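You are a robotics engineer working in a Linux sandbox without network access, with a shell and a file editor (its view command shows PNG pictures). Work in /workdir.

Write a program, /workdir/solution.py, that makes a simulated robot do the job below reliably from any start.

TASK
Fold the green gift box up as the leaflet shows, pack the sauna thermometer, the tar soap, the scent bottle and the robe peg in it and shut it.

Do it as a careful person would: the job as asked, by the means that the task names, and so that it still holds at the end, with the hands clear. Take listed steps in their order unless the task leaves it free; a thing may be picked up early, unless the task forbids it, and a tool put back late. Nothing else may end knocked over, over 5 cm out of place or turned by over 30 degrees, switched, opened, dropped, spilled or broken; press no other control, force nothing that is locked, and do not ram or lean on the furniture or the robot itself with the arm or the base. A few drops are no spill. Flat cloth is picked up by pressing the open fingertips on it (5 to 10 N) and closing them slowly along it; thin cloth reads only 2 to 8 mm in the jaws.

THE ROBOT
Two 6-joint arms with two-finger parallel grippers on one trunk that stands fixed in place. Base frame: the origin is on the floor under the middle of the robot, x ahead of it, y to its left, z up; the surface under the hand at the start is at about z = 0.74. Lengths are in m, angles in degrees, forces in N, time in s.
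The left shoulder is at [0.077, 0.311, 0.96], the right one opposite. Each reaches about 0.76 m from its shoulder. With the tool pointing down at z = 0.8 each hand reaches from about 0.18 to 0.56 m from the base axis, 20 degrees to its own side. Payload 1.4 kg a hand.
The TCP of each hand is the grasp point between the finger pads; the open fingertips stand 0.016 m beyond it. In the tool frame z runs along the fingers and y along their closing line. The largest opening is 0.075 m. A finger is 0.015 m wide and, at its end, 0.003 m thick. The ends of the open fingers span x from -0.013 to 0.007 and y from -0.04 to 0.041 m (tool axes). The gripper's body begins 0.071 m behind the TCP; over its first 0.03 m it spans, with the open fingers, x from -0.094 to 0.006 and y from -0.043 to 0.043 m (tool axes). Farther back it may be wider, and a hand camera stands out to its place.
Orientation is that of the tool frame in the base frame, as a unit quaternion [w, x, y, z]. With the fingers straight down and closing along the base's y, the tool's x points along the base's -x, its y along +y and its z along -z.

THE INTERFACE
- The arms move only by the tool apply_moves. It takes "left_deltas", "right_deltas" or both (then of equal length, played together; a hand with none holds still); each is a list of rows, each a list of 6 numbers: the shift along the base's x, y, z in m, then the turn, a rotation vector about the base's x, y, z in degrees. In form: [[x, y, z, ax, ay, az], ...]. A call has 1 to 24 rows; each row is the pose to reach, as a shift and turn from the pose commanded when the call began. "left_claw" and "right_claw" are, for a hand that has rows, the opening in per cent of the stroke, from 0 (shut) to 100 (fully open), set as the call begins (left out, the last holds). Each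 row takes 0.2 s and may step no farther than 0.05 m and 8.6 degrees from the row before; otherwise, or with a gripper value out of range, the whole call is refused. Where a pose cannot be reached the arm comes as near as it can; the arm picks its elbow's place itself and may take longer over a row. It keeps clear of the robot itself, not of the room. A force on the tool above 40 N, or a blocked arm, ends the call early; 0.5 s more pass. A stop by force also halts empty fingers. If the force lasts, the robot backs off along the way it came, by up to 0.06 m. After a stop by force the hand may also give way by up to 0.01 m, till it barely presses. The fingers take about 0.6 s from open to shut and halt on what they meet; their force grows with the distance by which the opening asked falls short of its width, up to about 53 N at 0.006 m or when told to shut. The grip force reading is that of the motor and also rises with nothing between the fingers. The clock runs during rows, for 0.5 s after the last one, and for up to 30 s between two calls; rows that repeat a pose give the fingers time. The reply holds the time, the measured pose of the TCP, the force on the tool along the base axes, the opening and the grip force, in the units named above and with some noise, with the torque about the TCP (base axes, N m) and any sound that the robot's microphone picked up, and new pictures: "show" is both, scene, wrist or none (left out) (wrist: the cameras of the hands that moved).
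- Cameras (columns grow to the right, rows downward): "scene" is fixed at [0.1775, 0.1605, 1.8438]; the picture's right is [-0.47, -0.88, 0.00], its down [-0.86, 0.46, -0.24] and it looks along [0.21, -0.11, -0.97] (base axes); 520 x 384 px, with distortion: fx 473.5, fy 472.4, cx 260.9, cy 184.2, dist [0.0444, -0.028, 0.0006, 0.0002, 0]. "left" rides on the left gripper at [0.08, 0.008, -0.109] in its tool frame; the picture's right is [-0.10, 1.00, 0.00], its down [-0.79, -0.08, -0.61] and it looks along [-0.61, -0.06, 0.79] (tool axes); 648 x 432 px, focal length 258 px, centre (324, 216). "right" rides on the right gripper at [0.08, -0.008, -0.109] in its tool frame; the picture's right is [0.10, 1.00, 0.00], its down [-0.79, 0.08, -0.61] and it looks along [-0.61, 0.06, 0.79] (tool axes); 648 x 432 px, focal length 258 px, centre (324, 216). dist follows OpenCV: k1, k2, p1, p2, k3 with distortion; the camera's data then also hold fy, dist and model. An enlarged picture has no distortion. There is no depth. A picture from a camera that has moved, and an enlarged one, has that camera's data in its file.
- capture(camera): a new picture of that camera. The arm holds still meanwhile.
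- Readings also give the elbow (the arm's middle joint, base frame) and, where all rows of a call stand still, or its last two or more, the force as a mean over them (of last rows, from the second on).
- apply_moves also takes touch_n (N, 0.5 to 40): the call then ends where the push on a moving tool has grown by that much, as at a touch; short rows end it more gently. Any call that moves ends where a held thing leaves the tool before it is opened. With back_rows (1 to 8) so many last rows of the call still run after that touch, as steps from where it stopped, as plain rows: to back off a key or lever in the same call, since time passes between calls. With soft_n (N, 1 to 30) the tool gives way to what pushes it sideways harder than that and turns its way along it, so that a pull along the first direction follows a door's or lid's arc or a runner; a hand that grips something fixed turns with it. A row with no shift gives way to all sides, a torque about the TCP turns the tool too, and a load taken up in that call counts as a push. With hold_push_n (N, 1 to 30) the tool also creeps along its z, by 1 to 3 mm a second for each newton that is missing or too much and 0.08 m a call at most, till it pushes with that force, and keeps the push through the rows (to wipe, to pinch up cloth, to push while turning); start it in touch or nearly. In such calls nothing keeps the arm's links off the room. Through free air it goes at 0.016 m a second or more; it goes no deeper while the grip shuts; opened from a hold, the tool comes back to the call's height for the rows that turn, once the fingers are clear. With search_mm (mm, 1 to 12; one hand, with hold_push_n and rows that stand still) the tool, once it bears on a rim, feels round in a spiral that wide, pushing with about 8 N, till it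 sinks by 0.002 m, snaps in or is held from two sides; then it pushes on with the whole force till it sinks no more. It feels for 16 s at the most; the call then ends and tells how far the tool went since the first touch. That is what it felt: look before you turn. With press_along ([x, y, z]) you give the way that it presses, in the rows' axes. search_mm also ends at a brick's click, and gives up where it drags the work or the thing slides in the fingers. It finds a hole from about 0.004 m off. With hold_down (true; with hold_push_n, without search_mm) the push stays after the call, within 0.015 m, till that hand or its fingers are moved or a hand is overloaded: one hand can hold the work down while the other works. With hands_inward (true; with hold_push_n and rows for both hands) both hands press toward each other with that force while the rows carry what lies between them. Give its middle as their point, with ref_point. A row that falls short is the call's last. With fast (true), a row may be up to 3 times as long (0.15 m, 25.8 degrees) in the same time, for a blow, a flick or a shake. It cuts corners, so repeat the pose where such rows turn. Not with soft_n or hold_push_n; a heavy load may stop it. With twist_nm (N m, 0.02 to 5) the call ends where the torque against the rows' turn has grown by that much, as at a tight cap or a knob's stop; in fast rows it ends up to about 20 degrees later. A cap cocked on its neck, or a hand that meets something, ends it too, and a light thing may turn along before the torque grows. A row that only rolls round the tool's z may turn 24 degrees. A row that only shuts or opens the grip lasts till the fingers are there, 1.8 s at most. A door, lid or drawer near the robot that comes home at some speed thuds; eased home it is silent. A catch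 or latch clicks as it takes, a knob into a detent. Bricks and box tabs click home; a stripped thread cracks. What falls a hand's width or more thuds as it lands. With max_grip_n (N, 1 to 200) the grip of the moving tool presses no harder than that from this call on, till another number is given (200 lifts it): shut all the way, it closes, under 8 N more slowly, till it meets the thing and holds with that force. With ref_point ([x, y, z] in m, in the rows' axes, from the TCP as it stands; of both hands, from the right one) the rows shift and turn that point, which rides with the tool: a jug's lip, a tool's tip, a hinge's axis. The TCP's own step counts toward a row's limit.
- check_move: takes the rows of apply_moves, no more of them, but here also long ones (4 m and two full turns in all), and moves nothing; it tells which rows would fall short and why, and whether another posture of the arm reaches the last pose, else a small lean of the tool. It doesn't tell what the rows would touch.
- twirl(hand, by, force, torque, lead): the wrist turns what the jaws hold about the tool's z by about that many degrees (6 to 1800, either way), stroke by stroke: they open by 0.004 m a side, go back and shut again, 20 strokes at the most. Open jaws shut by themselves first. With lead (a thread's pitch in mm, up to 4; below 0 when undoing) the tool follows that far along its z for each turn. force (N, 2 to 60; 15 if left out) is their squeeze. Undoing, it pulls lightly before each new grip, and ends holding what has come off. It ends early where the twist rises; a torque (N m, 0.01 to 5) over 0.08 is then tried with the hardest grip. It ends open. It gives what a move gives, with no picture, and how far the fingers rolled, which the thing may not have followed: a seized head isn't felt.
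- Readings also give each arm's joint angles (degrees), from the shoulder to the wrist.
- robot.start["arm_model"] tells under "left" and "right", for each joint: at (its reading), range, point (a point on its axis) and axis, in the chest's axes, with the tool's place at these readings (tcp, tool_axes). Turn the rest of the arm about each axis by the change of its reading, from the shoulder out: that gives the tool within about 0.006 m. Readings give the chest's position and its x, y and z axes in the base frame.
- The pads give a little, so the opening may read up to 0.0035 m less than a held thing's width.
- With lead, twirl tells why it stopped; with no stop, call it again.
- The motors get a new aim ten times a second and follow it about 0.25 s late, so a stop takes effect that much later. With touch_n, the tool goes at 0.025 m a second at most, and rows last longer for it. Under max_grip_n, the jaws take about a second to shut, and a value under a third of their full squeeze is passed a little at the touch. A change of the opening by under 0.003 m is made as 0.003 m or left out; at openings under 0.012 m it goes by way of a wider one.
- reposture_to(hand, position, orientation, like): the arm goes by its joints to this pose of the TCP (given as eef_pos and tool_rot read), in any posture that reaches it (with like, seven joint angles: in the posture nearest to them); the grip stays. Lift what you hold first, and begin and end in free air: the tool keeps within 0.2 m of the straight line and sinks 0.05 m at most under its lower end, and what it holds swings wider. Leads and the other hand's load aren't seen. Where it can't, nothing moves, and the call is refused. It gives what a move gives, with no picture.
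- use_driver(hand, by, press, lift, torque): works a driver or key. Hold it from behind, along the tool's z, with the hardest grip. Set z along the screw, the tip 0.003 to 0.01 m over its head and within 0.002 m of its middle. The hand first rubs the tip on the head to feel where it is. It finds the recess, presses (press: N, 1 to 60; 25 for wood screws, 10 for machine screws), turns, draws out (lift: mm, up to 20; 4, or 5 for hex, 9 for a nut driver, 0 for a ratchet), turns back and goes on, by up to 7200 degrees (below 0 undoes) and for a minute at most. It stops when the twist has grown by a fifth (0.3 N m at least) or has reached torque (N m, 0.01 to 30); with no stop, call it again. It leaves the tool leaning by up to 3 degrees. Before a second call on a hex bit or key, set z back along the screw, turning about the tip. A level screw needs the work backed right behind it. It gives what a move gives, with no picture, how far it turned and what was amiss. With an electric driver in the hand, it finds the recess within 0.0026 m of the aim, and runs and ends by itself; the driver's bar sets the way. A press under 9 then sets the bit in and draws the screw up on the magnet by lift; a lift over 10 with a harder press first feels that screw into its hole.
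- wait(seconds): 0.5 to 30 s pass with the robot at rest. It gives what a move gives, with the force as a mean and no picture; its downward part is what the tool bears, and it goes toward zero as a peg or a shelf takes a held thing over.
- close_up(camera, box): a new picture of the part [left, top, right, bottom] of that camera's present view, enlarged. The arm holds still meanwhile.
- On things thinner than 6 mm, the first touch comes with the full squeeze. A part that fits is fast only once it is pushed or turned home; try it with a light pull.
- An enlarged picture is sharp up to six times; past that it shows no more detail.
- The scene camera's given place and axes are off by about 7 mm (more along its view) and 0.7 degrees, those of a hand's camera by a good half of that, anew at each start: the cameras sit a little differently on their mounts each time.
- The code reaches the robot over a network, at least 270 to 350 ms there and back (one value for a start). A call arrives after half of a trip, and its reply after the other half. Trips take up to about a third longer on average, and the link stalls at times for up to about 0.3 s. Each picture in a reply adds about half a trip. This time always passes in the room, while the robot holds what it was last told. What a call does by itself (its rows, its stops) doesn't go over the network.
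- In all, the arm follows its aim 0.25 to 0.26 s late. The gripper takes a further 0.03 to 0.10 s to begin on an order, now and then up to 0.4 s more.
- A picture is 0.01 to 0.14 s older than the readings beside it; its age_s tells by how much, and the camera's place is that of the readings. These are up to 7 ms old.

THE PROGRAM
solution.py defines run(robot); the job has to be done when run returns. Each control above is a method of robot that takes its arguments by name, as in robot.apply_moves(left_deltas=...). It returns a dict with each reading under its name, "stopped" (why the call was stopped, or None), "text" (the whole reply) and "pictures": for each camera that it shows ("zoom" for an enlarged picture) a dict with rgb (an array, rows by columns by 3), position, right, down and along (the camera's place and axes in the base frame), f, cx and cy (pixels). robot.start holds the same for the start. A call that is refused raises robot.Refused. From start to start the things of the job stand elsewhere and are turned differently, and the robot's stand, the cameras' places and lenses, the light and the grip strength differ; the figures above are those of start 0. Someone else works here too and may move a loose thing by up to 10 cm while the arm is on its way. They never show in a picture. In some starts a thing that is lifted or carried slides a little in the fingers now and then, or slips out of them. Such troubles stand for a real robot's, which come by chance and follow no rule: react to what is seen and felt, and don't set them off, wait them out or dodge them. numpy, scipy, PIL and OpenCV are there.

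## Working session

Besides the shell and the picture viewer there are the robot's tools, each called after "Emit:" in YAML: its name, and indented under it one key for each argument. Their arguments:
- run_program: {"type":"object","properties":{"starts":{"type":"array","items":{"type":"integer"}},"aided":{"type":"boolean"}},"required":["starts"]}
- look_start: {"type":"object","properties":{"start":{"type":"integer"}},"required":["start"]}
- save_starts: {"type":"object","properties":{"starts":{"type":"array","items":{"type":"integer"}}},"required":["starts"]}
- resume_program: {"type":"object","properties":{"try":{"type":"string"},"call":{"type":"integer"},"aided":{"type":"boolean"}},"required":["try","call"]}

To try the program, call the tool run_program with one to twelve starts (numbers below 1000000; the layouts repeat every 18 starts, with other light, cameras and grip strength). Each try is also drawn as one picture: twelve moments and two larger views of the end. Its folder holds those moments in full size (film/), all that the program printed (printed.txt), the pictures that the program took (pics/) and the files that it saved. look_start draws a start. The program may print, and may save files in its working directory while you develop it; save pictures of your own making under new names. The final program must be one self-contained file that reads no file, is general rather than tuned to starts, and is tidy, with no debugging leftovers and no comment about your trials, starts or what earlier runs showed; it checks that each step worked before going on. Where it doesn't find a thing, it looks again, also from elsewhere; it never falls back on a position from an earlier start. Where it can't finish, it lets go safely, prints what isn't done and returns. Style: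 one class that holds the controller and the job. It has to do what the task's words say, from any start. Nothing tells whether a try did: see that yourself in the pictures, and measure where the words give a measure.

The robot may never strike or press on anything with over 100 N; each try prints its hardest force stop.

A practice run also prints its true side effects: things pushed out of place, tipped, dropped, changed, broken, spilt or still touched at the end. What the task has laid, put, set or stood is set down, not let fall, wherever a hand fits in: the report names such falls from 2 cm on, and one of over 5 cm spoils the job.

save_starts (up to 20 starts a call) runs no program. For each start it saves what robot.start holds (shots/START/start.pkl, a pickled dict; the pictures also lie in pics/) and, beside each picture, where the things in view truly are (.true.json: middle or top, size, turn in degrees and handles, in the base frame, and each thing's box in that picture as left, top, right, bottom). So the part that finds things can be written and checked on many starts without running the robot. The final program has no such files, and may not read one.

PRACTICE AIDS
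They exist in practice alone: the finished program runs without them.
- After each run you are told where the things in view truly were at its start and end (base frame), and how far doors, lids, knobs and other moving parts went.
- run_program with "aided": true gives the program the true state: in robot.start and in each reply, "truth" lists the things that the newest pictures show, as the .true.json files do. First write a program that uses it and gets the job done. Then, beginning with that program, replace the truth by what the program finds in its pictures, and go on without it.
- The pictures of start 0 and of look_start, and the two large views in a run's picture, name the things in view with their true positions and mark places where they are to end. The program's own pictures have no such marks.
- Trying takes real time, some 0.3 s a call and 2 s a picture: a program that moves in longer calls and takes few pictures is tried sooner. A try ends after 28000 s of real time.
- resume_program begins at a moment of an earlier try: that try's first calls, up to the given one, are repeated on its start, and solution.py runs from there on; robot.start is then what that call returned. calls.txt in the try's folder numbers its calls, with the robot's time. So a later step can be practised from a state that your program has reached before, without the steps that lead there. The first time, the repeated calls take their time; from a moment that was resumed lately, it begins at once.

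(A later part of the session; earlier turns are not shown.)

```bash
cd /workdir && cat src/10_head.py src/20_arms.py
```

```text
"""Folds the green gift box as its leaflet shows, packs four things in it and shuts it.

Lengths are in m, angles in degrees, forces in N. The job is planned for a blank whose lid lies to the
robot's right; for one that lies the other way round, the robot's readings and moves are mirrored.
The box frame has its origin on the table under the middle of the floor, y toward the lid and x toward
the robot. A hand's pose is that of the point between its fingertips.
"""
from collections import namedtuple
from contextlib import suppress
from functools import cache, partial
from itertools import chain, product, starmap
from types import SimpleNamespace

import cv2
import numpy as np
from scipy import ndimage
from scipy.optimize import least_squares

X, Y, Z = np.eye(3)
L, R = 'left', 'right'


def unit(v):
    return np.asarray(v, float) / np.linalg.norm(v)


def sincos(angle):
    return np.sin(np.radians(angle)), np.cos(np.radians(angle))


def rotation(rotvec):
    return cv2.Rodrigues(np.radians(np.asarray(rotvec, float)))[0]


def rotvec(matrix):
    return np.degrees(cv2.Rodrigues(np.ascontiguousarray(matrix[:3, :3]))[0].ravel())


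def pose(turn=np.eye(3), place=(0, 0, 0)):
    frame = np.eye(4)
    frame[:3, :3], frame[:3, 3] = turn, place
    return frame


def shift(x, y, z):
    return pose(place=(x, y, z))


def about(point, axis, angle):
    turn = rotation(axis * angle)
    return pose(turn, point - turn @ point)


def inverse(frame):
    return pose(frame[:3, :3].T, -frame[:3, :3].T @ frame[:3, 3])


def apply(frame, points):
    return np.asarray(points, float) @ frame[:3, :3].T + frame[:3, 3]


def blend(start, end, part):
    turn = rotation(rotvec(end @ inverse(start)) * part) @ start[:3, :3]
    return pose(turn, start[:3, 3] * (1 - part) + end[:3, 3] * part)


def apart(a, b):
    """The distance and the angle between two poses."""
    return np.linalg.norm(a[:3, 3] - b[:3, 3]), np.linalg.norm(rotvec(a @ inverse(b)))


def heading(vector):
    return np.degrees(np.arctan2(vector[1], vector[0]))


def on_table(x, y, yaw):
    return pose(rotation(Z * yaw), (x, y, TABLE))


def tool(place, yaw=0, tilt=0, toward=0):
    """Fingers down, turned by yaw, then tilted so that they point toward the given heading."""
    sin, cos = sincos(toward)
    return pose(rotation([sin * tilt, -cos * tilt, 0]) @ rotation(Z * yaw) @ np.diag([-1., 1, -1]), place)


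def pushing(frame, force, point=None, torque=0):
    """An aim for a hand: a pose with the wrench that the hand is to exert there."""
    lever = np.zeros(3) if point is None else point - frame[:3, 3]
    return frame, np.r_[force, np.cross(lever, force) + torque]


def lifted(frame, height):
    return shift(0, 0, height) @ frame


def to_block(points, low, high):
    """How far points lie outside a block."""
    outside = np.maximum(low - points, points - high)
    return np.linalg.norm(np.maximum(outside, 0), axis=-1) + np.minimum(outside.max(-1), 0)


def project(points):
    """Pixels of points that are given in a hand camera's frame."""
    return CENTRE + FOCAL * points[..., :2] / np.maximum(points[..., 2:], 1e-3)


def in_picture(pixels, border=2):
    return ((pixels > border) & (pixels < 2 * CENTRE - border)).all(-1)


def sample(image, pixels):
    spots = (pixels - .5).astype(np.float32).reshape(len(pixels), -1, 2)
    values = cv2.remap(image, spots, None, cv2.INTER_LINEAR, borderMode=cv2.BORDER_REPLICATE)
    return values.reshape(pixels.shape[:-1] + image.shape[2:])


def greenness(rgb):
    return (rgb[..., 1] - rgb[..., 0]) / (rgb[..., 1] + rgb[..., 0] + 12)


def warmth(rgb):
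    return (rgb[..., 0] - rgb[..., 2]) / (rgb[..., 0] + rgb[..., 2] + 12)


def cells(points):
    """Row and column of the table's cells at these places."""
    return tuple(np.round((np.asarray(points)[..., :2] - GRID[0, 0, :2]) / CELL).astype(int).clip(0, [249, 399]).T)


def blank_panels():
    """The blank's panels: parent, a point on the crease, the crease's axis and the outline."""
    def mirrored(outline):
        return [(-x, y) for x, y in outline][::-1]

    def whole(half):
        return half + mirrored(half)

    panels = {
        'floor': (None, (0, 0), X, whole([(101.5, -81.5), (101.5, 81.5)])),
        'front wall': ('floor', (0, -81.5), -X, whole([(103.6, -129.6), (103.6, -86), (101.5, -81.5)])),
        'wall top': ('front wall', (0, -129.6), -X, whole([(99.3, -136.3), (99.7, -129.6)])),
        'inner wall': ('wall top', (0, -136.3), -X,
                       whole([(39, -183), (41, -186), (72, -186), (74, -183), (96.5, -183), (99.3, -136.3)])),
        'back wall': ('floor', (0, 81.5), X, whole([(101.5, 81.5), (101.5, 129.7)])),
        'lid': ('back wall', (0, 129.7), X, whole([(97.7, 129.7), (97.7, 282.7)])),
        'flap': ('lid', (0, 282.7), X, whole([(92, 282.7), (80.5, 322.4)]))}
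    for sign, end, order in ((1, 'near ', list), (-1, 'far ', mirrored)):
        panels[end + 'side'] = ('floor', (101.5 * sign, 0), -Y * sign,
                                order([(101.5, -79), (150, -79), (150, 79), (101.5, 79)]))
        panels[end + 'front ear'] = (end + 'side', (0, -78.2), -X, order(
            [(105.2, -138.6), (138.4, -138.6), (148.2, -119.5), (148.2, -79), (105.2, -79)]))
        panels[end + 'back ear'] = (end + 'side', (0, 78.2), X, order(
            [(105, 79), (148.2, 79), (148.2, 114.5), (138, 133.7), (105, 133.7)]))
        panels[end + 'wing'] = ('lid', (97.2 * sign, 0), -Y * sign, order(
            [(97.7, 136.3), (105, 137.5), (113, 142.5), (121, 151), (129, 163.5), (137.2, 179.5),
             (137.2, 261), (97.7, 276)]))
    return {name: SimpleNamespace(parent=parent, pivot=np.r_[np.divide(pivot, 1000), CARD / 2], axis=axis,
                                  outline=np.divide(outline, 1000))
            for name, (parent, pivot, axis, outline) in panels.items()}


def panel_frames(angles):
    """Where each panel lies in the box frame with its creases folded by the given angles."""
    frames = {None: np.eye(4)}
    for name, panel in PANELS.items():
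        frames[name] = frames[panel.parent] @ about(panel.pivot, panel.axis, angles.get(name, 0))
    return frames


def panel_rims():
    """Points along every panel's outline: the panel's number, the place and the direction."""
    rims = []
    for number, panel in enumerate(PANELS.values()):
        for start, end in zip(panel.outline, np.roll(panel.outline, -1, 0)):
            count = max(1, int(np.linalg.norm(end - start) / .003))
            rims += [(number, np.r_[start + (end - start) * (index + .5) / count, 0], np.r_[unit(end - start), 0])
                     for index in range(count)]
    return map(np.array, zip(*rims))


def panel_polygons():
    """Each panel's face, and the quadrangles of its cut edges."""
    polygons = []
    for name, panel in PANELS.items():
        face = np.pad(panel.outline, ((0, 0), (0, 1)))
        edges = np.stack([face, np.roll(face, -1, 0)], 1)
        for other in PANELS.values():
            if other is panel or other.parent == name:
                edges = edges[np.abs(np.cross(edges - other.pivot, other.axis)[..., 2]).max(1) > .001]
        polygons.append((face, np.concatenate([edges, edges[:, ::-1] + Z * CARD], 1)))
    return polygons


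def tones(rgb):
    """Lightness and two hues, weighted for matching."""
    return np.stack([np.log(rgb.mean(-1) + 20), 4 * greenness(rgb), 2 * warmth(rgb)], -1).astype(np.float32)


def stencil(shape, middle, size):
    """A mask over SPOTS of a round (2) or square (12) shape, or of lettering; lengths are in mm."""
    if not isinstance(shape, str):
        return np.float32((((SPOTS - middle) * 2 / size) ** shape).sum(-1) < 1)
    text = cv2.putText(np.zeros((60, 400), np.uint8), shape, (10, 45), cv2.FONT_HERSHEY_SIMPLEX, 1, 1, 4)
    left, top, *extent = cv2.boundingRect(text)
    return sample(cv2.blur(np.float32(text), (3, 3)), ((SPOTS - middle) / size * [1, -1] + .5) * extent + [left, top])


def thing(width, grip, parts):
    """A thing: the width and the spot (x, z) where it is gripped, and its parts.

    Each part has a shape, a middle and a size, its lowest and its highest level in mm, and a colour.
    """
    half = np.max([np.abs(middle) + np.divide(size, 2) for _, middle, size, *_ in parts], 0)
    return SimpleNamespace(width=width, grip=np.array([grip[0], 0, grip[1]]), radius=np.linalg.norm(half) / 1000,
                           top=max(part[4] for part in parts) / 1000, round=half[0] == half[1],
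                           parts=[(stencil(*part[:3]), *part[3:]) for part in parts])


def looks(model, eye, spacing):
    """How a thing on wood looks from an eye in its frame: an image, and points on it and round it.

    The image lies in the plane of the thing's top. Each point has its spot in the image and its place.
    """
    shadow = cv2.GaussianBlur(np.max([part[0] for part in model.parts], 0), (0, 0), 6)
    image, levels = np.zeros((*shadow.shape, 3), np.float32), np.zeros_like(shadow)
    for level in range(round(model.top * 1000) + 1):
        scale = (eye[2] - model.top) / (eye[2] - level / 1000)
        warp = np.c_[np.eye(2) * scale, (1 - scale) * (eye[:2] * 1000 - SPOTS[0, 0])]
        if level == 0:
            image += (1 - .5 * cv2.warpAffine(shadow, warp, shadow.shape))[..., None] * WOOD
        for mask, low, high, colour in model.parts:
            if low <= level <= high:
                mask = cv2.warpAffine(mask, warp, mask.shape)
                image += mask[..., None] * (np.float32(colour) * (1 if level == high else .72) - image)
                levels[mask > .5] = level + .1
    gaps, nearest = ndimage.distance_transform_edt(levels == 0, return_indices=True)
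    spots = np.arange(40000 // spacing ** 2)[:, None] * [.754878, .56984] % 1 * 199
    cell = tuple(spots[:, ::-1].round().astype(int).T)
    level = levels[tuple(nearest)][cell][:, None] / 1000
    places = eye[:2] + ((spots + SPOTS[0, 0]) / 1000 - eye[:2]) * (eye[2] - level) / (eye[2] - model.top)
    keep = gaps[cell] < 3 + spacing
    own = gaps[cell][keep] == 0
    return SimpleNamespace(image=tones(image), spots=spots[keep] + .5, points=np.c_[places, level][keep],
                           own=own, weights=np.float32(np.where(own | model.round, 1, .2)))


def hand_spheres():
    """Spheres (x, y, z, radius) that cover an open gripper and its camera."""
    fingers = [(x, side * (.0375 + radius), -depth, radius) for side in (1, -1)
               for depth, radius in ((.004, .002), (.02, .004), (.04, .008), (.06, .012))
               for x in np.linspace(.006 - radius, radius - .007 - 1.2 * depth, 2 + int(depth / .02))]
    body = [(x, y, -.095, .018) for x in np.linspace(-.085, -.012, 4) for y in np.linspace(-.042, .042, 4)]
    wrist = [(-.044, 0, z, .034) for z in (-.13, -.155, -.18)]
    camera = [(.085, y, -.13, .022) for y in (-.012, .012)] + [(x, 0, -.15, .012) for x in (0, .025, .05)]
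    return np.array(fingers + body + wrist + camera)


TABLE = 0.74
CARD = 0.003
WOOD = (160, 143, 118)
PANELS = blank_panels()
RIM_PANEL, RIM, RIM_WAY = panel_rims()
POLYGONS = panel_polygons()

SPOTS = np.stack(np.meshgrid(np.arange(200), np.arange(200)), -1) - 99.5
THINGS = {
    'sauna thermometer': thing(.052, (.006, .003), [(12, (0, 0), (98, 52), 0, 14, (165, 137, 115)),
                                                    (2, (-35, 0), (7, 7), 14, 14, (70, 55, 45)),
                                                    (2, (15, 0), (47, 47), 14, 23, (185, 160, 75)),
                                                    (2, (15, 0), (42, 42), 23, 23, (215, 215, 212)),
                                                    (2, (15, 0), (4, 4), 23, 23, (70, 70, 70))]),
    'tar soap': thing(.045, (0, .007), [(12, (0, 0), (70, 45), 0, 24, (210, 200, 160)),
                                        (12, (0, 0), (66, 46), 0, 7, (75, 60, 52)),
                                        (12, (0, 0), (52, 46), 12, 19, (120, 110, 88)),
                                        (12, (0, -14.5), (70, 14), 24, 24, (60, 47, 42)),
                                        ('TAR', (-18, 7.5), (22, 15), 24, 24, (45, 40, 32)),
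                                        ('SOAP', (13, 7.5), (32, 15), 24, 24, (45, 40, 32)),
                                        ('80g', (0, -15), (21, 10), 24, 24, (200, 200, 195))]),
    'scent bottle': thing(.032, (-.007, .006), [(12, (34, 0), (21, 19), 3, 19, (55, 54, 54)),
                                                (12, (-11, 0), (65, 32), 0, 24, (85, 45, 30)),
                                                (12, (-11.5, 0), (47, 26), 24, 24, (210, 212, 208)),
                                                ('BIRCH', (-12, 3.5), (26, 10), 24, 24, (85, 115, 85))]),
    'robe peg': thing(.028, (0, .016), [(2, (0, 0), (42, 42), 0, 7, (78, 60, 50)),
                                        (2, (0, 0), (16, 16), 7, 19, (78, 60, 50)),
                                        (2, (0, 0), (29, 29), 19, 29, (100, 76, 62))])}

STROKE = 0.075
TIP = shift(0, 0, .016)
APEX = np.array([.0063, .0018, .0152])
SPHERES = hand_spheres()
MIRROR = np.diag([1., -1, 1, 1])
MOUNT = {L: pose(rotation([-28.43, -31.37, 91.74]), (.08, .008, -.1092))}
MOUNT[R] = MIRROR @ MOUNT[L] @ np.diag([-1., 1, 1, 1])
FOCAL, CENTRE = 257.6, np.array([324., 216.])
SIDE, OTHER = {L: 1, R: -1}, {L: R, R: L}
PLATFORM = np.array([[-.2, -.44, .8], [.16, .44, .85]])
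SHOULDER = {hand: np.array([.06, .3 * side, TABLE]) for hand, side in SIDE.items()}

# The joints: which readings they are, their give in degrees per N m (motor, and gears beyond the
# reading), their friction band and play, and their droop, in degrees.
JOINTS = [0, 1, 3, 4, 5, 6]
MOTOR_GIVE = np.degrees(1 / np.array([80, 80, 80, 10, 10, 10]))
GEAR_GIVE = np.array([.02, .02, .02, .7, .7, .7])
BAND = np.array([.25, .85, .45, .42, .45, .42])
PLAY = np.array([.15, .06, .04, .04, .07, .05])
DROOP = np.array([0, .15, 0, 0, 0, 0])

# An arm that is stretched farther than this follows badly and misreads its force.
LEAST_ELBOW = 30

# The leaflet as a block in its own frame (x through its thickness, y along its foot, z up its face), how
# far it leans back, and what it shows in rows across its face: the height, the colour and the places.
LEAFLET = np.array([[0, -.21, 0], [.1, .21, .3]])
LEAFLET_LEAN = pose(rotation(Y * 28))
LEAFLET_ROWS = [((-.006, 0), 'table', np.linspace(-.2, .2, 14)), ((0, .006), 'white', np.linspace(-.2, .2, 14)),
                ((0, .02), 'white', (-.204, -.19, .19, .204)), ((0, .02), 'table', (-.23, -.216, .216, .23)),
                ((0, .045), 'green', (-.11, -.1, .1, .11)), ((0, .13), 'green', (-.157, -.052, .052, .157)),
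                ((0, .21), 'green', (-.157, -.052, .052, .157)), ((0, .1), 'white', (-.204, -.1, 0, .1, .204))]

# The table from above: the cell size and each cell's place.
CELL = 0.004
GRID = np.stack(np.broadcast_arrays(np.arange(-.1, .9, CELL)[:, None], np.arange(-.8, .8, CELL), TABLE), -1)

# For each ear, the hand that folds it and that hand's pose on the way (ear's angle, yaw, tilt, toward).
< truncated lines 325-399 >
...3, 3] = np.cross(points, axes)
            left, _, right = np.linalg.svd(np.array(model['tool_axes']).T)
            self.arms[hand] = arm = SimpleNamespace(
                name=name, points=points, axes=axes, twists=twists, zero=np.array(model['at'])[JOINTS],
                limits=np.array(model['range'], float)[JOINTS], offset=np.zeros(6), base=np.eye(4), mount=MOUNT[hand],
                tcp=chest @ pose(left @ right, model['tcp']) @ self.flip,
                white=start['pictures'][name]['rgb'][350:420, 240:400].mean((0, 1)))
            arm.limits[2, 0] = LEAST_ELBOW
            arm.home = arm.zero
            arm.home = self.solve(hand, tool([.33, .25 * SIDE[hand], .88]))
        self.take_reply(self.reply)
        self.restart()

    def chain(self, hand, joints):
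        """The TCP's pose, and each joint's place and axis, at these joint angles."""
        arm = self.arms[hand]
        sin, cos = sincos((joints - arm.zero)[:, None, None])
        frames = [np.eye(4)]
        for step in np.eye(4) + sin * arm.twists + (1 - cos) * arm.twists @ arm.twists:
            frames.append(frames[-1] @ step)
        frames = np.array(frames)
        points = (frames[1:, :3, :3] @ arm.points[..., None])[..., 0] + frames[1:, :3, 3]
        return frames[6] @ arm.tcp, points, (frames[1:, :3, :3] @ arm.axes[..., None])[..., 0]

    def forward(self, hand, joints):
        return self.arms[hand].base @ self.chain(hand, joints)[0] @ TIP

    def solve(self, hand, goal, joints=None, spare=2, give=12):
        """The joint angles that bring the hand to a pose, or None; at a joint's limit it may be turned off by give."""
        arm = self.arms[hand]
        goal = inverse(arm.base) @ goal
        joints = arm.home if joints is None else joints
        low, high = (arm.limits + arm.offset[:, None] + [spare, -spare]).T
        for _ in range(40):
            tcp, points, axes = self.chain(hand, joints)
            tip = tcp @ TIP
            error = np.r_[goal[:3, 3] - tip[:3, 3], .04 * np.radians(rotvec(goal @ inverse(tip)))]
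            slopes = np.c_[np.cross(axes, tip[:3, 3] - points), .04 * axes]
            slopes *= np.where(slopes @ error > 0, joints < high, joints > low)[:, None]
            step = np.degrees(np.linalg.solve(slopes @ slopes.T + 5e-5 * np.eye(6), slopes @ error))
            if np.abs(step).max() < .005:
                break
            joints = np.clip(joints + step * min(1, 20 / np.abs(step).max()), low, high)
        return joints if (np.array(apart(tip, goal)) < (.002, give + .1)).all() else None

    def loads(self, hand, joints, wrench):
        """The joints' torques under a wrench at the fingertips, and how far the hand's weight bends them."""
        tcp, points, axes = self.chain(hand, joints)
        torques = np.cross(axes, (tcp @ TIP)[:3, 3] - points) @ wrench[:3] + axes @ wrench[3:]
        lever = points[4] + apply(tcp, [-.044, 0, -.1]) - 2 * points[3]
        return torques, np.eye(6)[3] * GEAR_GIVE[3] * (axes[3] @ np.cross(lever, -6.87 * Z))

    def ahead(self, hand, joints, wrench, lean=0):
        """The joint angles to ask for, so that the soft arm comes to the given ones and exerts the wrench."""
        torques, sag = self.loads(hand, joints, wrench)
        return joints - self.arms[hand].offset + torques * (MOTOR_GIVE + GEAR_GIVE) + (BAND + PLAY) * lean - sag - DROOP

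    def command(self, hand, *aim):
        return self.chain(hand, self.ahead(hand, *aim))[0]

    def posture(self, hand):
        """The joint angles as read, less their give, and the pose's small rest beyond the model."""
        arm = self.arms[hand]
        torques, sag = self.loads(hand, arm.read_joints, arm.wrench)
        joints = arm.read_joints + sag - PLAY * arm.lean - GEAR_GIVE * torques
        return joints, inverse(self.chain(hand, arm.read_joints)[0]) @ arm.read

    def placed(self, hand, posture):
        """Where the TCP truly is in a posture."""
        arm = self.arms[hand]
        return arm.base @ self.chain(hand, posture[0] + arm.offset)[0] @ posture[1]

    def tip(self, hand):
        return self.placed(hand, self.posture(hand)) @ TIP

    def goal(self, hand):
        return self.forward(hand, self.arms[hand].joints)

    def body(self, hand, joints):
        """Spheres that cover the hand and the forearm."""
        tcp, points, _ = self.chain(hand, joints)
        links = np.r_[np.linspace(points[4], points[3], 3), np.linspace(points[3], points[2], 6)[1:]]
        return np.r_[np.c_[apply(tcp @ TIP, SPHERES[:, :3]), SPHERES[:, 3]], np.c_[links, np.full(8, .036)]]

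    def off_platform(self, hand, joints):
        """How far a hand is from the robot's platform and from its own shoulder."""
        centres, radii = np.split(self.body(hand, joints), [3], 1)
        shoulder = np.linalg.norm(centres - SHOULDER[hand] - Z * .19, axis=1) - .062
        return (np.minimum(to_block(centres, *PLATFORM), shoulder) - radii[:, 0]).min()

    def off_leaflet(self, spheres):
        if self.leaflet is None:
            return 1
        return (to_block(apply(inverse(self.leaflet), spheres[:, :3]), *LEAFLET) - spheres[:, 3]).min()

    def clearance(self, hand, joints):
        return min(self.off_platform(hand, joints), self.off_leaflet(self.body(hand, joints)))

    def reaches(self, hand, goal, room=.012):
        joints = self.solve(hand, goal, spare=5, give=0)
        return joints is not None and joints[2] < 152 and self.clearance(hand, joints) > room

    # ------------------------------------------------------------------ moving

    def take_reply(self, reply):
        self.reply = reply
        self.clicks += reply.get('text', '').count('click')
        for arm in self.arms.values():
            real, *vector = unit(reply[arm.name + '_tool_rot'])
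            turn = rotation(unit(vector) * 2 * heading([real, np.linalg.norm(vector)]))
            arm.read = self.flip @ pose(turn, reply[arm.name + '_eef_pos']) @ self.flip
            arm.read_joints = np.array(reply[arm.name + '_joint angles'])[JOINTS]
            arm.width = reply[arm.name + '_grip_width']

    def restart(self):
        """Takes the measured poses for the commanded ones, as the robot does after a stop."""
        for hand, arm in self.arms.items():
            arm.asked, arm.wrench, arm.lean = arm.read, np.zeros(6), np.zeros(6)
            arm.joints = self.posture(hand)[0] + arm.offset

    def anchor(self, hand):
        """Makes the commanded pose known again by asking for it outright."""
        arm = self.arms[hand]
        asked = self.command(hand, arm.joints, np.zeros(6), arm.lean)
        real = self.flip @ asked @ self.flip
        turn = rotvec(real)
        sin, cos = sincos(np.linalg.norm(turn) / 2)
        try:
            self.take_reply(self.robot.reposture_to(
                hand=arm.name, position=real[:3, 3].tolist(), orientation=[cos, *(sin * unit(turn)).tolist()],
                like=self.reply[arm.name + '_joint angles']))
            arm.asked = asked
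        except self.robot.Refused:
            pass

    def deltas(self, hand, frames):
        arm = self.arms[hand]
        first = self.flip @ arm.asked @ self.flip
        rows = [self.flip @ frame @ self.flip for frame in frames]
        return [np.r_[row[:3, 3] - first[:3, 3], rotvec(row @ inverse(first))].tolist() for row in rows]

    def move(self, ways, jaws=None, grip=None, step=.015, turn=6, ramp=6, hold=0, by_joints=False):
        """Moves hands together through their lists of aims, each a pose or a pose with a wrench.

        jaws gives the openings and grip the squeeze. A row is at most step long, turns by turn and
        changes the force by ramp; hold rows stand still at the end.
        """
        paths = {hand: [(self.arms[hand].joints, self.arms[hand].wrench)] for hand in ways}
        for index in range(max(map(len, ways.values()))):
            legs, count = {}, 1
            for hand, way in ways.items():
                aim = way[min(index, len(way) - 1)]
                end, wrench = aim if isinstance(aim, tuple) else (aim, np.zeros(6))
                joints, before = paths[hand][-1]
                start = self.forward(hand, joints)
                distance, angle = apart(start, end)
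                count = max(count, distance / step, angle / turn, np.linalg.norm(wrench - before) / ramp)
                legs[hand] = joints, start, end, before, wrench
            count = int(np.ceil(count - .01))
            for hand, (first, start, end, before, wrench) in legs.items():
                last = self.solve(hand, end) if by_joints else first
                for part in np.arange(1, count + 1) / count:
                    if not by_joints:
                        last = self.solve(hand, blend(start, end, part), last)
                    if last is None:
                        raise RuntimeError(f'a pose is out of the {self.arms[hand].name} hand\'s reach')
                    joints = first + (last - first) * part if by_joints else last
                    paths[hand].append((joints, before + (wrench - before) * part))
        options = {self.arms[hand].name + '_claw': float(np.clip(100 * width / STROKE, 0, 100))
                   for hand, width in (jaws or {}).items()}
        if grip:
            options['max_grip_n'] = grip
        self.send({hand: path[1:] + path[-1:] * hold for hand, path in paths.items()}, options)

    def send(self, paths, options):
        rows = {hand: [self.arms[hand].asked] for hand in paths}
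        for points in zip(*paths.values()):
            ahead = {}
            for hand, (joints, wrench) in zip(paths, points):
                arm = self.arms[hand]
                arm.lean = np.clip(arm.lean + (joints - arm.joints) / .25, -1, 1)
                arm.joints, arm.wrench = joints, wrench
                ahead[hand] = self.command(hand, joints, wrench, arm.lean)
            count = 1 + int(np.max([np.divide(apart(rows[hand][-1], ahead[hand]), (.048, 8.3)) for hand in rows]))
            for hand, row in rows.items():
                row += [blend(row[-1], ahead[hand], part / count) for part in range(1, count + 1)]
        total = len(rows[hand]) - 1
        for part in np.array_split(np.arange(total) + 1, -(-total // 24)):
            for hand, row in rows.items():
                arm = self.arms[hand]
                options[arm.name + '_deltas'] = self.deltas(hand, [row[index] for index in part])
                arm.asked = row[part[-1]]
            self.take_reply(self.robot.apply_moves(**options))
            if self.reply['stopped'] or 'out of reach' in self.reply['text']:
                self.restart()
                raise RuntimeError(self.reply['stopped'] or 'a hand fell short of its pose')

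    def go(self, hand, *aims, jaw=None, **options):
        self.move({hand: aims}, None if jaw is None else {hand: jaw}, **options)

    def raised(self, hand, frame, height):
        """The pose lifted to this height over the table, or as far toward it as the arm reaches."""
        for part in (1, .7, .4):
            higher = lifted(frame, max(0, TABLE + height - frame[2, 3]) * part)
            if self.solve(hand, higher) is not None:
                return higher
        return frame

    def route(self, hand, goal, height, aside):
        """Poses that lead a hand to its goal at a height, clear of the leaflet and the platform."""
        way = [self.raised(hand, end, height) for end in (self.goal(hand), goal)]
        first, last = (self.solve(hand, end) for end in way)
        if first is None or last is None:
            raise RuntimeError(f'a pose is out of the {self.arms[hand].name} hand\'s reach')
        room = min(.03, self.clearance(hand, first), self.clearance(hand, last)) - .004
        for joints in np.linspace(first, last, 6)[1:-1]:
            stop = self.raised(hand, shift(0, aside * SIDE[hand], 0) @ self.forward(hand, joints), height)
            inward = unit((SHOULDER[hand] - stop[:3, 3]) * [1, 1, 0])
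            detours = (shift(*inward * far) @ stop for far in (0, .02, -.02, .04, -.04, .06, .08, .1, .13, .16))
            way.insert(-1, next((detour for detour in detours if self.reaches(hand, detour, room)), stop))
        return way + [goal]

    def between(self, *poses):
        """The gap between the left and the right arm at these poses."""
        joints = list(map(self.solve, SIDE, poses))
        if any(part is None for part in joints):
            return 0
        left, right = map(self.body, SIDE, joints)
        return (np.linalg.norm(left[:, None, :3] - right[:, :3], axis=2) - left[:, 3:] - right[:, 3]).min()

    def travel(self, goals, jaws=None, height=.09, **options):
        """Takes hands to their poses over everything that lies on the table, and round each other."""
        for aside in (0, .025, .05):
            routes = {hand: self.route(hand, goal, height, aside) for hand, goal in goals.items()}
            if len(routes) < 2 or min(map(self.between, routes[L][1:-2], routes[R][1:-2])) > .025:
                break
        self.move(routes, jaws, **{'grip': 200, 'step': .04, 'turn': 7.5, 'by_joints': True, **options})

    @staticmethod
    def rest(hand):
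        return tool([.3, .42 * SIDE[hand], .93])

    def park(self, *hands):
        self.travel({hand: self.rest(hand) for hand in hands})

    def let_go(self):
        """Opens both hands a little, draws them back and makes their poses known again."""
        for opening in (.02, 0, 0):
            free = []
            for hand, arm in self.arms.items():
                with suppress(RuntimeError):
                    self.go(hand, self.goal(hand), jaw=arm.width + opening, grip=200, hold=1)
                with suppress(RuntimeError):
                    back = self.goal(hand) @ shift(0, 0, -.03)
                    self.go(hand, back, self.raised(hand, back, .11), step=.02)
                    free.append(hand)
            if len(free) == 2:
                with suppress(RuntimeError):
                    for hand in free:
                        self.anchor(hand)
                    return self.park(L, R)

    def wait(self, seconds):
        self.take_reply(self.robot.wait(seconds=seconds))

    def photo(self, hand, level=0):
        """A picture from a hand's camera of what lies at a level over the table, white-balanced on the grey gripper."""
        arm = self.arms[hand]
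        rgb = self.straightened(hand, self.robot.capture(camera=arm.name)['pictures'][arm.name])
        return SimpleNamespace(hand=hand, rgb=rgb, posture=self.posture(hand), width=arm.width, level=level)

    def straightened(self, hand, picture):
        white = self.arms[hand].white
        rgb = picture['rgb'] * (white[1] / white)
        return np.ascontiguousarray(rgb[:, ::-1] if self.mirrored else rgb, np.float32)

    def camera(self, photo):
        return lifted(self.placed(photo.hand, photo.posture), -photo.level) @ self.arms[photo.hand].mount
```

```bash
cd /workdir && sed -n 322,363p src/10_head.py; sed -n 1,40p src/20_arms.py
```

```text
GRID = np.stack(np.broadcast_arrays(np.arange(-.1, .9, CELL)[:, None], np.arange(-.8, .8, CELL), TABLE), -1)

# For each ear, the hand that folds it and that hand's pose on the way (ear's angle, yaw, tilt, toward).
EARS = {'near front ear': (L, [(-40, 50, 0, 0), (0, 66, 12, 0), (60, 70, 12, -50), (120, 70, 5, -90)]),
        'far front ear': (L, [(0, 20, 8, -50), (45, 50, 8, -70), (90, 80, 10, -60), (150, 85, 15, 0)]),
        'near back ear': (R, [(-40, -50, 0, 0), (0, -62, 12, 0), (60, -66, 12, 50), (120, -66, 5, 90)]),
        'far back ear': (R, [(0, -20, 8, 50), (45, -50, 8, 70), (90, -72, 10, 60), (150, -72, 15, 0)])}

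# Where the box best lies for each part of the job (x, y, yaw), and how it is folded then.
FRONT = ('front wall', 'wall top', 'inner wall')
CHAINS = (FRONT, FRONT[1:], ('back wall', 'lid'))
SIDES_UP = {'near side': 92, 'far side': 92}
TRAY = {**SIDES_UP, **dict.fromkeys([*FRONT, *EARS], 90)}
STATIONS = {'far side': ((.371, .029, 185), {}),
            'near side': ((.379, .046, 173), {'far side': 94, 'far front ear': -40, 'far back ear': -40}),
            'far ears': ((.38, .005, 180), {**SIDES_UP, **dict.fromkeys(EARS, -40)}),
            'near ears': ((.38, .005, 180), {**TRAY, **dict.fromkeys(FRONT, 0)}),
            'far wing': ((.35, .2, 180), TRAY),
            'near wing': ((.38, .23, 175), {**TRAY, 'far wing': 96}),
            'lid': ((.35, 0, 180), {**TRAY, 'far wing': 96, 'near wing': 96})}

# How each outer panel is folded: the station; the least and the wished angle at rest; the hand that nips it
# and the one that sweeps it over, each with its spot along the crease, its outer finger and its lean; that
# hand's first and last roll and its last push; and the other hand's spot, pose (yaw, tilt, toward) and force.
Edge = namedtuple('Edge', 'station rest nip sweep rolls push spot hold force')
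EDGES = {
    'far side': Edge('far side', (84, 95), (L, -.045, 1, 0), (L, -.045, 1, -17), (8, 0), 17,
                     (.02, .018), (-55, 33, 80), 20),
    'near side': Edge('near side', (84, 95), (R, .03, 1, 0), (L, -.01, -1, 10), (8, 22), 17,
                      (-.04, .02), (40, 33, 95), 20),
    'far wing': Edge('far wing', (93, 99), (L, .2, 1, 0), (L, .198, 1, -17), (8, 0), 6,
                     (.019, .258), (-62, 27, 80), 20),
    'near wing': Edge('near wing', (93, 97), (R, .2, 1, 0), (L, .195, -1, 20), (8, 22), 6,
                      (-.015, .26), (-10, 35, 78), 18),
    'flap': Edge('near wing', (42, 50), (R, 0, -1, 0), (R, 0, -1, 0), (12, 0), 4, (0, .185), (0, 35, -90), 18)}

# How far a panel is swept over, and where it then comes to rest.
SPRING_BACK = ((80, 102, 130, 153, 160, 172), (38, 53, 76, 89, 96, 104))

# Where each thing lies in the box.
SLOTS = {'sauna thermometer': (-.049, .002), 'tar soap': (.012, .026), 'scent bottle': (.062, .002),
         'robe peg': (.012, -.037)}


class Unfinished(Exception):
    """A part of the job that can't be done."""


class BoxPacker:
    """The arms' controller, the seeing and the job."""

    def __init__(self, robot):
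        self.robot = robot
        self.reply = robot.start
        self.box = None
        self.angles = dict.fromkeys(PANELS, 0.)
        self.loose = []
        self.clicks = 0
        self.leaflet = None
        self.things = {}
        self.bare = np.zeros(GRID.shape[:2], bool)
        self.set_up_arms(mirrored=False)

    # ------------------------------------------------------------------ the arms' model

    def set_up_arms(self, mirrored):
        start = self.robot.start
        self.mirrored = mirrored
        self.flip = MIRROR if mirrored else np.eye(4)
        chest = self.flip @ pose(np.array(start['chest axes']).T, start['chest position'])
        self.arms = {}
        for hand, name in zip((L, R), (R, L) if mirrored else (L, R)):
            model = start['arm_model'][name]
            points = apply(chest, np.array(model['point'])[JOINTS])
            axes = np.array([unit(chest[:3, :3] @ model['axis'][j]) for j in JOINTS]) * self.flip[1, 1]
            twists = np.zeros((6, 4, 4))
            twists[:, :3, :3] = np.cross(np.eye(3), axes[:, None])
            twists[:, :3, 3] = np.cross(points, axes)
            left, _, right = np.linalg.svd(np.array(model['tool_axes']).T)
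            self.arms[hand] = arm = SimpleNamespace(
                name=name, points=points, axes=axes, twists=twists, zero=np.array(model['at'])[JOINTS],
                limits=np.array(model['range'], float)[JOINTS], offset=np.zeros(6), base=np.eye(4), mount=MOUNT[hand],
```

```bash
cd /workdir && cat src/30_see.py
```

```text
    # ------------------------------------------------------------------ seeing the box

    @staticmethod
    def drawn(view, angles):
        """The mask of the box's green faces in a picture; view is the box frame in the camera's frame."""
        mask, frames = np.zeros((432, 648), np.uint8), list(panel_frames(angles).values())[1:]
        for number in np.argsort([frame[2] @ [*face.mean(0), 1] for frame, (face, _) in zip(frames, POLYGONS)]):
            frame, (face, cuts) = view @ frames[number], POLYGONS[number]
            for corners, colour in ((cuts, 0), (face[None] + Z * CARD * (frame[:3, 2] @ frame[:3, 3] < 0), 1)):
                pixels = np.clip(project(apply(frame, corners)) - .5, -4000, 4000) * 8
                cv2.fillPoly(mask, pixels.astype(np.int32), colour, shift=3)
        return mask

    @staticmethod
    def rim_pixels(view, angles, numbers, points):
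        """Pixels of points on numbered panels, on the faces that are turned to the camera."""
        frames = (view @ np.array(list(panel_frames(angles).values())[1:]))[numbers]
        facing = (frames[:, :3, 2] * frames[:, :3, 3]).sum(1, keepdims=True) < 0
        return project((frames[:, :3, :3] @ (points + facing * Z * CARD)[..., None])[..., 0] + frames[:, :3, 3])

    def outline(self, view, angles):
        """The rim points that lie on the box's outline in a picture, their pixels and outward normals."""
        mask, pixels = self.drawn(view, angles), self.rim_pixels(view, angles, RIM_PANEL, RIM)
        way = self.rim_pixels(view, angles, RIM_PANEL, RIM + RIM_WAY * .001) - pixels
        normals = way[:, ::-1] * [1, -1] / (np.linalg.norm(way, axis=1, keepdims=True) + 1e-9)
        steps = np.array([2.5, 4, 6])[:, None] * normals[:, None]
        ahead, behind = (~sample(mask, pixels[:, None] + sign * steps).any(1) for sign in (1, -1))
        normals[behind] *= -1
        keep = (ahead != behind) & in_picture(pixels) & (np.linalg.norm(way, axis=1) > .15)
        return RIM_PANEL[keep], RIM[keep], pixels[keep], normals[keep]

    @staticmethod
    def edge_strengths(photo, pixels, normals, steps):
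        """How sharply green card gives way to table at each step along the normals."""
        if not hasattr(photo, 'green'):
            photo.green = cv2.GaussianBlur(greenness(photo.rgb), (0, 0), .7)
            photo.red = cv2.GaussianBlur(photo.rgb[..., 0] - photo.rgb[..., 1], (0, 0), .6)
        spots = pixels[:, None] + normals[:, None] * steps[:, None]
        out = normals[:, None]
        rise = sample(photo.red, spots + out) - sample(photo.red, spots - out)
        card = sample(photo.green, spots - 3 * out) > .06
        table = sample(photo.green, spots + 3 * out) < -.02
        return rise * (card & table & in_picture(spots + 3 * out, 1))

    def fit(self, photos, scene, spread, most):
        """Fits the box's outline to photos.

        scene maps the unknowns, which are zero to within spread, to the box frame in each camera's frame
        and to the creases' angles. The outline may be off by most pixels. Gives the unknowns, their
        covariance and the number of points that fit.
        """
        values = np.zeros(len(spread))
        for reach in (reach for reach in (60, 45, 30, 20, 12, 8, 5, 3, 3) if reach <= most):
            views, angles = scene(values)
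            matches = []
            for photo, view in zip(photos, views):
                numbers, points, pixels, normals = self.outline(view, angles)
                steps = np.arange(-reach, reach + .1, .5)
                strength = (self.edge_strengths(photo, pixels, normals, steps) if len(points)
                            else np.zeros((0, len(steps))))
                best = np.clip(strength.argmax(1), 1, len(steps) - 2)
                low, peak, high = (strength[np.arange(len(best)), best + index] for index in (-1, 0, 1))
                offset = steps[best] + np.clip((low - high) / np.minimum(low - 2 * peak + high, -1e-6), -1, 1) / 4
                matches.append([part[peak > 8] for part in (numbers, points, pixels + normals * offset[:, None],
                                                            normals)])

            def misses(guess):
                views, angles = scene(guess)
                return np.concatenate([((target - self.rim_pixels(view, angles, numbers, points)) * normals).sum(1)
                                       for view, (numbers, points, target, normals) in zip(views, matches)])

            miss = misses(values)
            slopes = np.array([(miss - misses(values + step)) * 100 for step in np.diag(spread) / 100]).T
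            for _ in range(4):
                weight = 1 / (1 + (miss / max(.6, reach / 5)) ** 2)
                normal = slopes.T @ (slopes * weight[:, None]) + np.eye(len(spread))
                values = values + spread * np.linalg.solve(normal, slopes.T @ (weight * miss) - values / spread)
                miss = misses(values)
        return values, np.linalg.inv(normal) * np.outer(spread, spread), int((np.abs(miss) < 1).sum())

    def fit_blank(self, photo, box, most=60):
        """Finds the flat blank in the camera's own frame; gives the number of points that fit."""
        guess = inverse(self.camera(photo)) @ box

        def scene(values):
            return [pose(rotation(values[3:]), values[:3]) @ guess], {}

        values, photo.doubt, count = self.fit([photo], scene, np.repeat([.02, 6], 3), most)
        photo.view = scene(values)[0][0]
        return count

    def from_above(self, photo, image, height=0):
        """An image of a photo's size laid out on the table, and which cells it shows."""
        points = apply(inverse(self.camera(photo)), GRID + Z * height)
        pixels = np.clip(project(points), -99, 999)
        free = sample(self.unhidden(photo), pixels) > 0
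        return sample(image, pixels), in_picture(pixels) & free & (points[..., 2] > .05)

    def unhidden(self, photo):
        """The mask of the pixels that the hand's own gripper leaves free."""
        if not hasattr(photo, 'free'):
            photo.free = np.ones((432, 648), np.uint8)
            photo.free[305:, 185:490] = 0
            for side in (-1, 1):
                finger = [(x, side * (photo.width / 2 + y), TIP[2, 3] - depth)
                          for depth, thick in ((-.003, .006), (.03, .014), (.05, .024), (.075, .03))
                          for x in (.009, -.009 - 1.2 * depth) for y in (-.003, thick)]
                corners = project(apply(inverse(self.arms[photo.hand].mount), finger))
                cv2.fillConvexPoly(photo.free, cv2.convexHull(corners.astype(np.int32)), 0)
        return photo.free

    def share(self, photos, colour, height=0):
        """For each cell, in what share of the photos it shows a colour, and in how many it is seen."""
        votes = views = 0
        for photo in photos:
            green, warm = greenness(photo.rgb), warmth(photo.rgb)
            shows = {'green': green > .08, 'white': (np.abs(green) < .08) & (warm < .075),
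                     'table': (green < -.015) & (green > -.13) & (warm > .085)}[colour]
            shows, seen = self.from_above(photo, shows.astype(np.float32), height)
            votes, views = votes + shows * seen, views + seen
        return (votes / (views + .5)).astype(np.float32), views

    def find_leaflet(self, photos):
        """The leaflet's frame, or None."""
        rows = [(self.share(photos, colour, apply(LEAFLET_LEAN, [0, 0, up])[2])[0],
                 apply(LEAFLET_LEAN, [[0, y, up] for y in places]) + X * ahead)
                for (ahead, up), colour, places in LEAFLET_ROWS]
        found, best = None, .4 * sum(len(points) for _, points in rows)
        for yaw in np.arange(-90, 91, 1.5):
            score = 0
            for image, points in rows:
                for down, right in apply(pose(rotation(Z * yaw)), points)[:, :2] / CELL:
                    score = score + cv2.warpAffine(image, np.array([[1, 0, -right], [0, 1, -down]]), (400, 250))
            if score.max() > best:
                found, best = on_table(*GRID.reshape(-1, 3)[score.argmax(), :2], yaw) @ LEAFLET_LEAN, score.max()
        return found

    def map_table(self, photos):
        """Notes for each cell how far it is from anything that is neither table nor the blank."""
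        share, views = self.share(photos, 'table')
        self.bare |= share * (views + .5) > .6
        blank = cv2.dilate(self.footprint(self.first_box, {}), np.ones((7, 7)))
        table = ndimage.binary_closing(self.bare | (blank > 0), iterations=2)
        labels = ndimage.label(ndimage.binary_opening(table, iterations=3))[0]
        table = labels == labels[cells(self.first_box[:3, 3])]
        if self.leaflet is not None:
            behind = apply(LEAFLET_LEAN @ inverse(self.leaflet), GRID)
            table &= (behind[..., 0] < 0) | (np.abs(behind[..., 1]) > LEAFLET[1, 1])
        self.room = ndimage.distance_transform_edt(np.pad(ndimage.binary_fill_holes(table), 1))[1:-1, 1:-1] * CELL

    @staticmethod
    def footprint(box, angles, names=PANELS):
        """The cells of the table that these panels cover."""
        mask = np.zeros(GRID.shape[:2], np.uint8)
        frames = panel_frames(angles)
        for name in names:
            corners = apply(box @ frames[name], np.pad(PANELS[name].outline, ((0, 0), (0, 1))))
            cv2.fillPoly(mask, [np.round((corners - GRID[0, 0])[:, 1::-1] / CELL).astype(np.int32)], 1)
        return mask

    def survey(self, further=False):
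        """Photos of the whole table from both hands; further ones are taken from elsewhere."""
        stops = (((.2, .5, 70, 0), (.14, .54, 115, 0), (.45, .52, 20, 25), (.42, .3, -10, 30), (.34, .14, -50, 10))
                 if further else ((.27, .2, 0, 0), (.36, .2, 0, 22), (.38, .45, 10, 16), (.26, .47, 60, 0)))
        photos = []
        for x, y, yaw, tilt in stops:
            goals = {hand: tool([x, y * side, TABLE + .26], yaw * side, tilt, yaw * side) for hand, side in SIDE.items()}
            goals = {hand: goal if self.reaches(hand, goal) else self.rest(hand) for hand, goal in goals.items()}
            self.travel(goals, {L: 0, R: 0}, hold=2)
            photos += [self.photo(L), self.photo(R)]
        return photos

    def find_blank(self, photos):
        """The flat blank's pose, or None."""
        evidence = np.sign(self.share(photos, 'green')[0] - self.share(photos, 'table')[0])
        scores = []
        for yaw in range(0, 360, 4):
            mask = self.footprint(on_table(*GRID[125, 200, :2], yaw), {})[35:216, 110:291]
            score = cv2.filter2D(evidence, -1, 2. * mask - cv2.dilate(mask, np.ones((9, 9))))
            scores.append((score.max() / mask.sum(), yaw, GRID.reshape(-1, 3)[score.argmax()]))
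        best = max(scores, key=lambda entry: entry[0])
        other = max((entry for entry in scores if abs((entry[1] - best[1]) % 360 - 180) < 30),
                    key=lambda entry: entry[0])
        found, most = None, 150
        for _, yaw, place in (best, other):
            counts = [self.fit_blank(photo, on_table(*place[:2], yaw)) for photo in photos[:4]]
            if sum(counts) > most:
                most, photo = sum(counts), photos[np.argmax(counts)]
                box = self.camera(photo) @ photo.view
                found = on_table(*box[:2, 3], heading(box[:, 0]))
        return found

    # ------------------------------------------------------------------ calibration

    def sight_fingertips(self, hand):
        """Notes the directions in which the hand's camera sees its open fingertips."""
        arm = self.arms[hand]
        picture = self.robot.close_up(camera=arm.name, box=[216, 130, 432, 274])['pictures']['zoom']
        image = cv2.GaussianBlur(self.straightened(hand, picture), (0, 0), .75)
        centre = np.array([image.shape[1] - picture['cx'] if self.mirrored else picture['cx'], picture['cy']])
        zoom = picture['f'] / FOCAL
        arm.apexes = np.array([(APEX + Y * arm.width / 2) * [1, side, 1] for side in (-1, 1)])
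        arm.sights = []
        for column, row in centre + (project(apply(inverse(arm.mount), arm.apexes)) - CENTRE) * zoom:
            left, top = int(max(0, column - 24 * zoom)), int(max(0, row - 24 * zoom))
            window = image[top:int(row + 34 * zoom), left:int(column + 24 * zoom)]
            grey = (np.abs(greenness(window)) < .09) & (window[..., 1] < 1.45 * arm.white[1] + 12)
            labels = ndimage.label(ndimage.binary_opening(grey, np.ones((3, 3))))[0]
            rows, columns = np.nonzero(labels == np.bincount(labels[-1], labels[-1] > 0).argmax())
            apex = [left + columns[rows < rows.min() + 2.5 * zoom].mean() + .5, top + rows.min()]
            arm.sights.append((apex - centre) / zoom + CENTRE)

    def blank_photos(self, hand, count, chance):
        """Photos of the flat blank from varied postures of one arm."""
        photos, side = [], SIDE[hand]
        spots = (tool(apply(self.box, [0, y, .07]), -60 * side, tilt, -60 * side)
                 for tilt in (0, 20, 40) for y in (.07, .15, 0, .22, -.05, .28))
        self.travel({hand: next((spot for spot in spots if self.reaches(hand, spot, .03)), self.rest(hand))},
                    {hand: STROKE}, hold=2)
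        self.sight_fingertips(hand)
        for _ in range(3000):
            place = apply(self.box, chance.uniform([-.13, -.12, .07], [.13, .22, .13]))
            goal = tool(place, chance.uniform(-135, 45) * side, chance.uniform(0, 35), chance.uniform(0, 360))
            if place[1] * side < -.12 or not self.reaches(hand, goal, .035):
                continue
            view = inverse(goal @ inverse(TIP) @ self.arms[hand].mount) @ self.box
            pixels = self.outline(view, {})[2]
            if (pixels[:, 1] < 230).sum() < 170:
                continue
            if self.attempt(partial(self.travel, {hand: goal}, {hand: 0}, hold=2)):
                photos.append(self.photo(hand))
            if len(photos) == count:
                break
        self.park(hand)
        return photos

    def calibrate(self, photos, most):
        """Finds the joints' offsets, the cameras' mounts, the arms' bases and the blank's pose.

        Gives how many of the photos then agree.
        """
        box = self.box
        photos = [photo for photo in photos if self.fit_blank(photo, box, most) > 80]
        spread = np.r_[np.tile(np.repeat([2.5, .0045, .45, .005], [6, 3, 3, 3]), 2), .05, .05, 10]
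        least = np.diag(np.repeat([.0005, .09], 3) ** 2)
        whiten = [np.linalg.inv(np.linalg.cholesky(.3 * photo.doubt + least)) for photo in photos]

        def misses(scaled):
            values = scaled * spread
            self.box = box @ pose(rotation(Z * values[32]), (*values[30:32], 0))
            parts = [scaled]
            for hand, own in ((L, values[:15]), (R, values[15:30])):
                arm = self.arms[hand]
                arm.joints = arm.joints + own[:6] - arm.offset
                arm.offset, arm.base = own[:6], shift(*own[12:])
                arm.mount = MOUNT[hand] @ pose(rotation(own[9:12]), own[6:9])
                parts.append((project(apply(inverse(arm.mount), arm.apexes)) - arm.sights).ravel() / .26)
            for photo, weights in zip(photos, whiten):
                error = photo.view @ inverse(self.box) @ self.camera(photo)
                parts.append(weights @ np.r_[error[:3, 3], rotvec(error)])
            return np.concatenate(parts)

        def slopes(scaled):
            return np.array([misses(scaled + step) - misses(scaled - step) for step in np.eye(33) * .01]).T / .02

        best = least_squares(misses, np.zeros(33), slopes, loss='soft_l1', max_nfev=40)
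        self.last_errors = np.abs(misses(best.x)[41:]).reshape(-1, 6).max(1)
        return (self.last_errors < 10).sum()

    # ------------------------------------------------------------------ following the box

    def evidence(self, photo):
        """For each pixel, from 1 for green card to -1 for anything else; grippers count as 0."""
        green = greenness(photo.rgb)
        gripper = (np.abs(green) < .05) & (warmth(photo.rgb) < .04) & (photo.rgb[..., 1] < 1.6 * self.arms[photo.hand].white[1])
        green = np.clip((green - .04) / .06, -1, 1)
        return (green + cv2.dilate(green, cv2.getStructuringElement(cv2.MORPH_CROSS, (3, 3)))) / 2 * self.unhidden(photo) * ~gripper

    def measure(self, photos, names):
        """Notes the box's pose and the angles of the named creases."""
        views = [inverse(self.camera(photo)) @ self.box for photo in photos]
        evidence = list(map(self.evidence, photos))
        first, ways = np.array([0., 0, 0] + [self.angles[name] for name in names]), np.eye(3 + len(names))
        trades = [ways[3 + names.index(PANELS[name].parent)] - 1.3 * way for name, way in zip(names, ways[3:])
                  if PANELS[name].parent in names and 'ear' not in name]

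        def state(values):
            move = pose(rotation(Z * values[2] / 2.5), (*values[:2] / 1000, 0))
            return move, {**self.angles, **dict(zip(names, values[3:]))}

        def cover(values):
            move, angles = state(values)
            return (sum(image[self.drawn(view @ move, angles) > 0].sum() for view, image in zip(views, evidence))
                    - 15 * np.sqrt(np.abs(values - first)).sum())

        def climb(values, steps, ways):
            best = cover(values)
            for step, way, sign in product(steps, ways, (1, -1)):
                while (better := cover(values + sign * step * way)) > best:
                    values, best = values + sign * step * way, better
            return values

        def scene(changes):
            move, angles = state(values + changes[:len(values)])
            slips = changes[len(values):].reshape(-1, 6)
            return [pose(rotation(slip[3:]), slip[:3]) @ view @ move for slip, view in zip(slips, views)], angles

        values = first
        for _ in range(2):
            values = climb(values, (24, 12, 6, 3), ways[:3])
            for group in (*CHAINS, *([name] for name in names)):
                chosen = np.isin(['x', 'y', 'yaw', *names], group)
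                angles = range(-48 * (group[0] in EARS), 126, 6) if chosen.sum() == len(group) else ()
                values = max([values] + [np.where(chosen, angle, values) for angle in angles], key=cover)
            values = climb(values, (8, 4, 2), [*ways, *trades])
        spread = np.r_[np.full(len(values), 4.), np.tile(np.repeat([.0007, .15], 3), len(photos))]
        move, self.angles = state(values + self.fit(photos, scene, spread, 8)[0][:len(values)])
        self.box = self.box @ move

    def check_box(self, hand, names=()):
        """Makes sure that the box still lies where it was last seen, and notes the named creases' angles."""
        before = self.box
        self.measure([self.photo(hand)], names)
        seen, self.box = self.box, before
        if apart(before, seen)[0] > .015:
            raise RuntimeError('the box is not where it was')

    def observe(self):
        """Looks at the box with both hands and notes its pose and its creases' angles."""
        goals, upright, raised = {}, self.angles['front wall'] > 70, 'lid' in self.loose
        ears = any(name in EARS for name in self.loose)
        for hand, y in ((L, -.04 if upright and not raised else -.12), (R, .34 if raised else .22 if ears else .26)):
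            views = (self.over_box([0, y + out * SIDE[hand], up], -yaw * SIDE[hand])
                     for out in (0, .04, -.04) for up in (.17, .14) for yaw in (80, 50))
            goals[hand] = next((view for view in views if self.reaches(hand, view, .02)), self.rest(hand))
        self.travel(goals, dict.fromkeys(SIDE, 0 if ears else STROKE), hold=2)
        self.measure([self.photo(L), self.photo(R)], self.loose)
```

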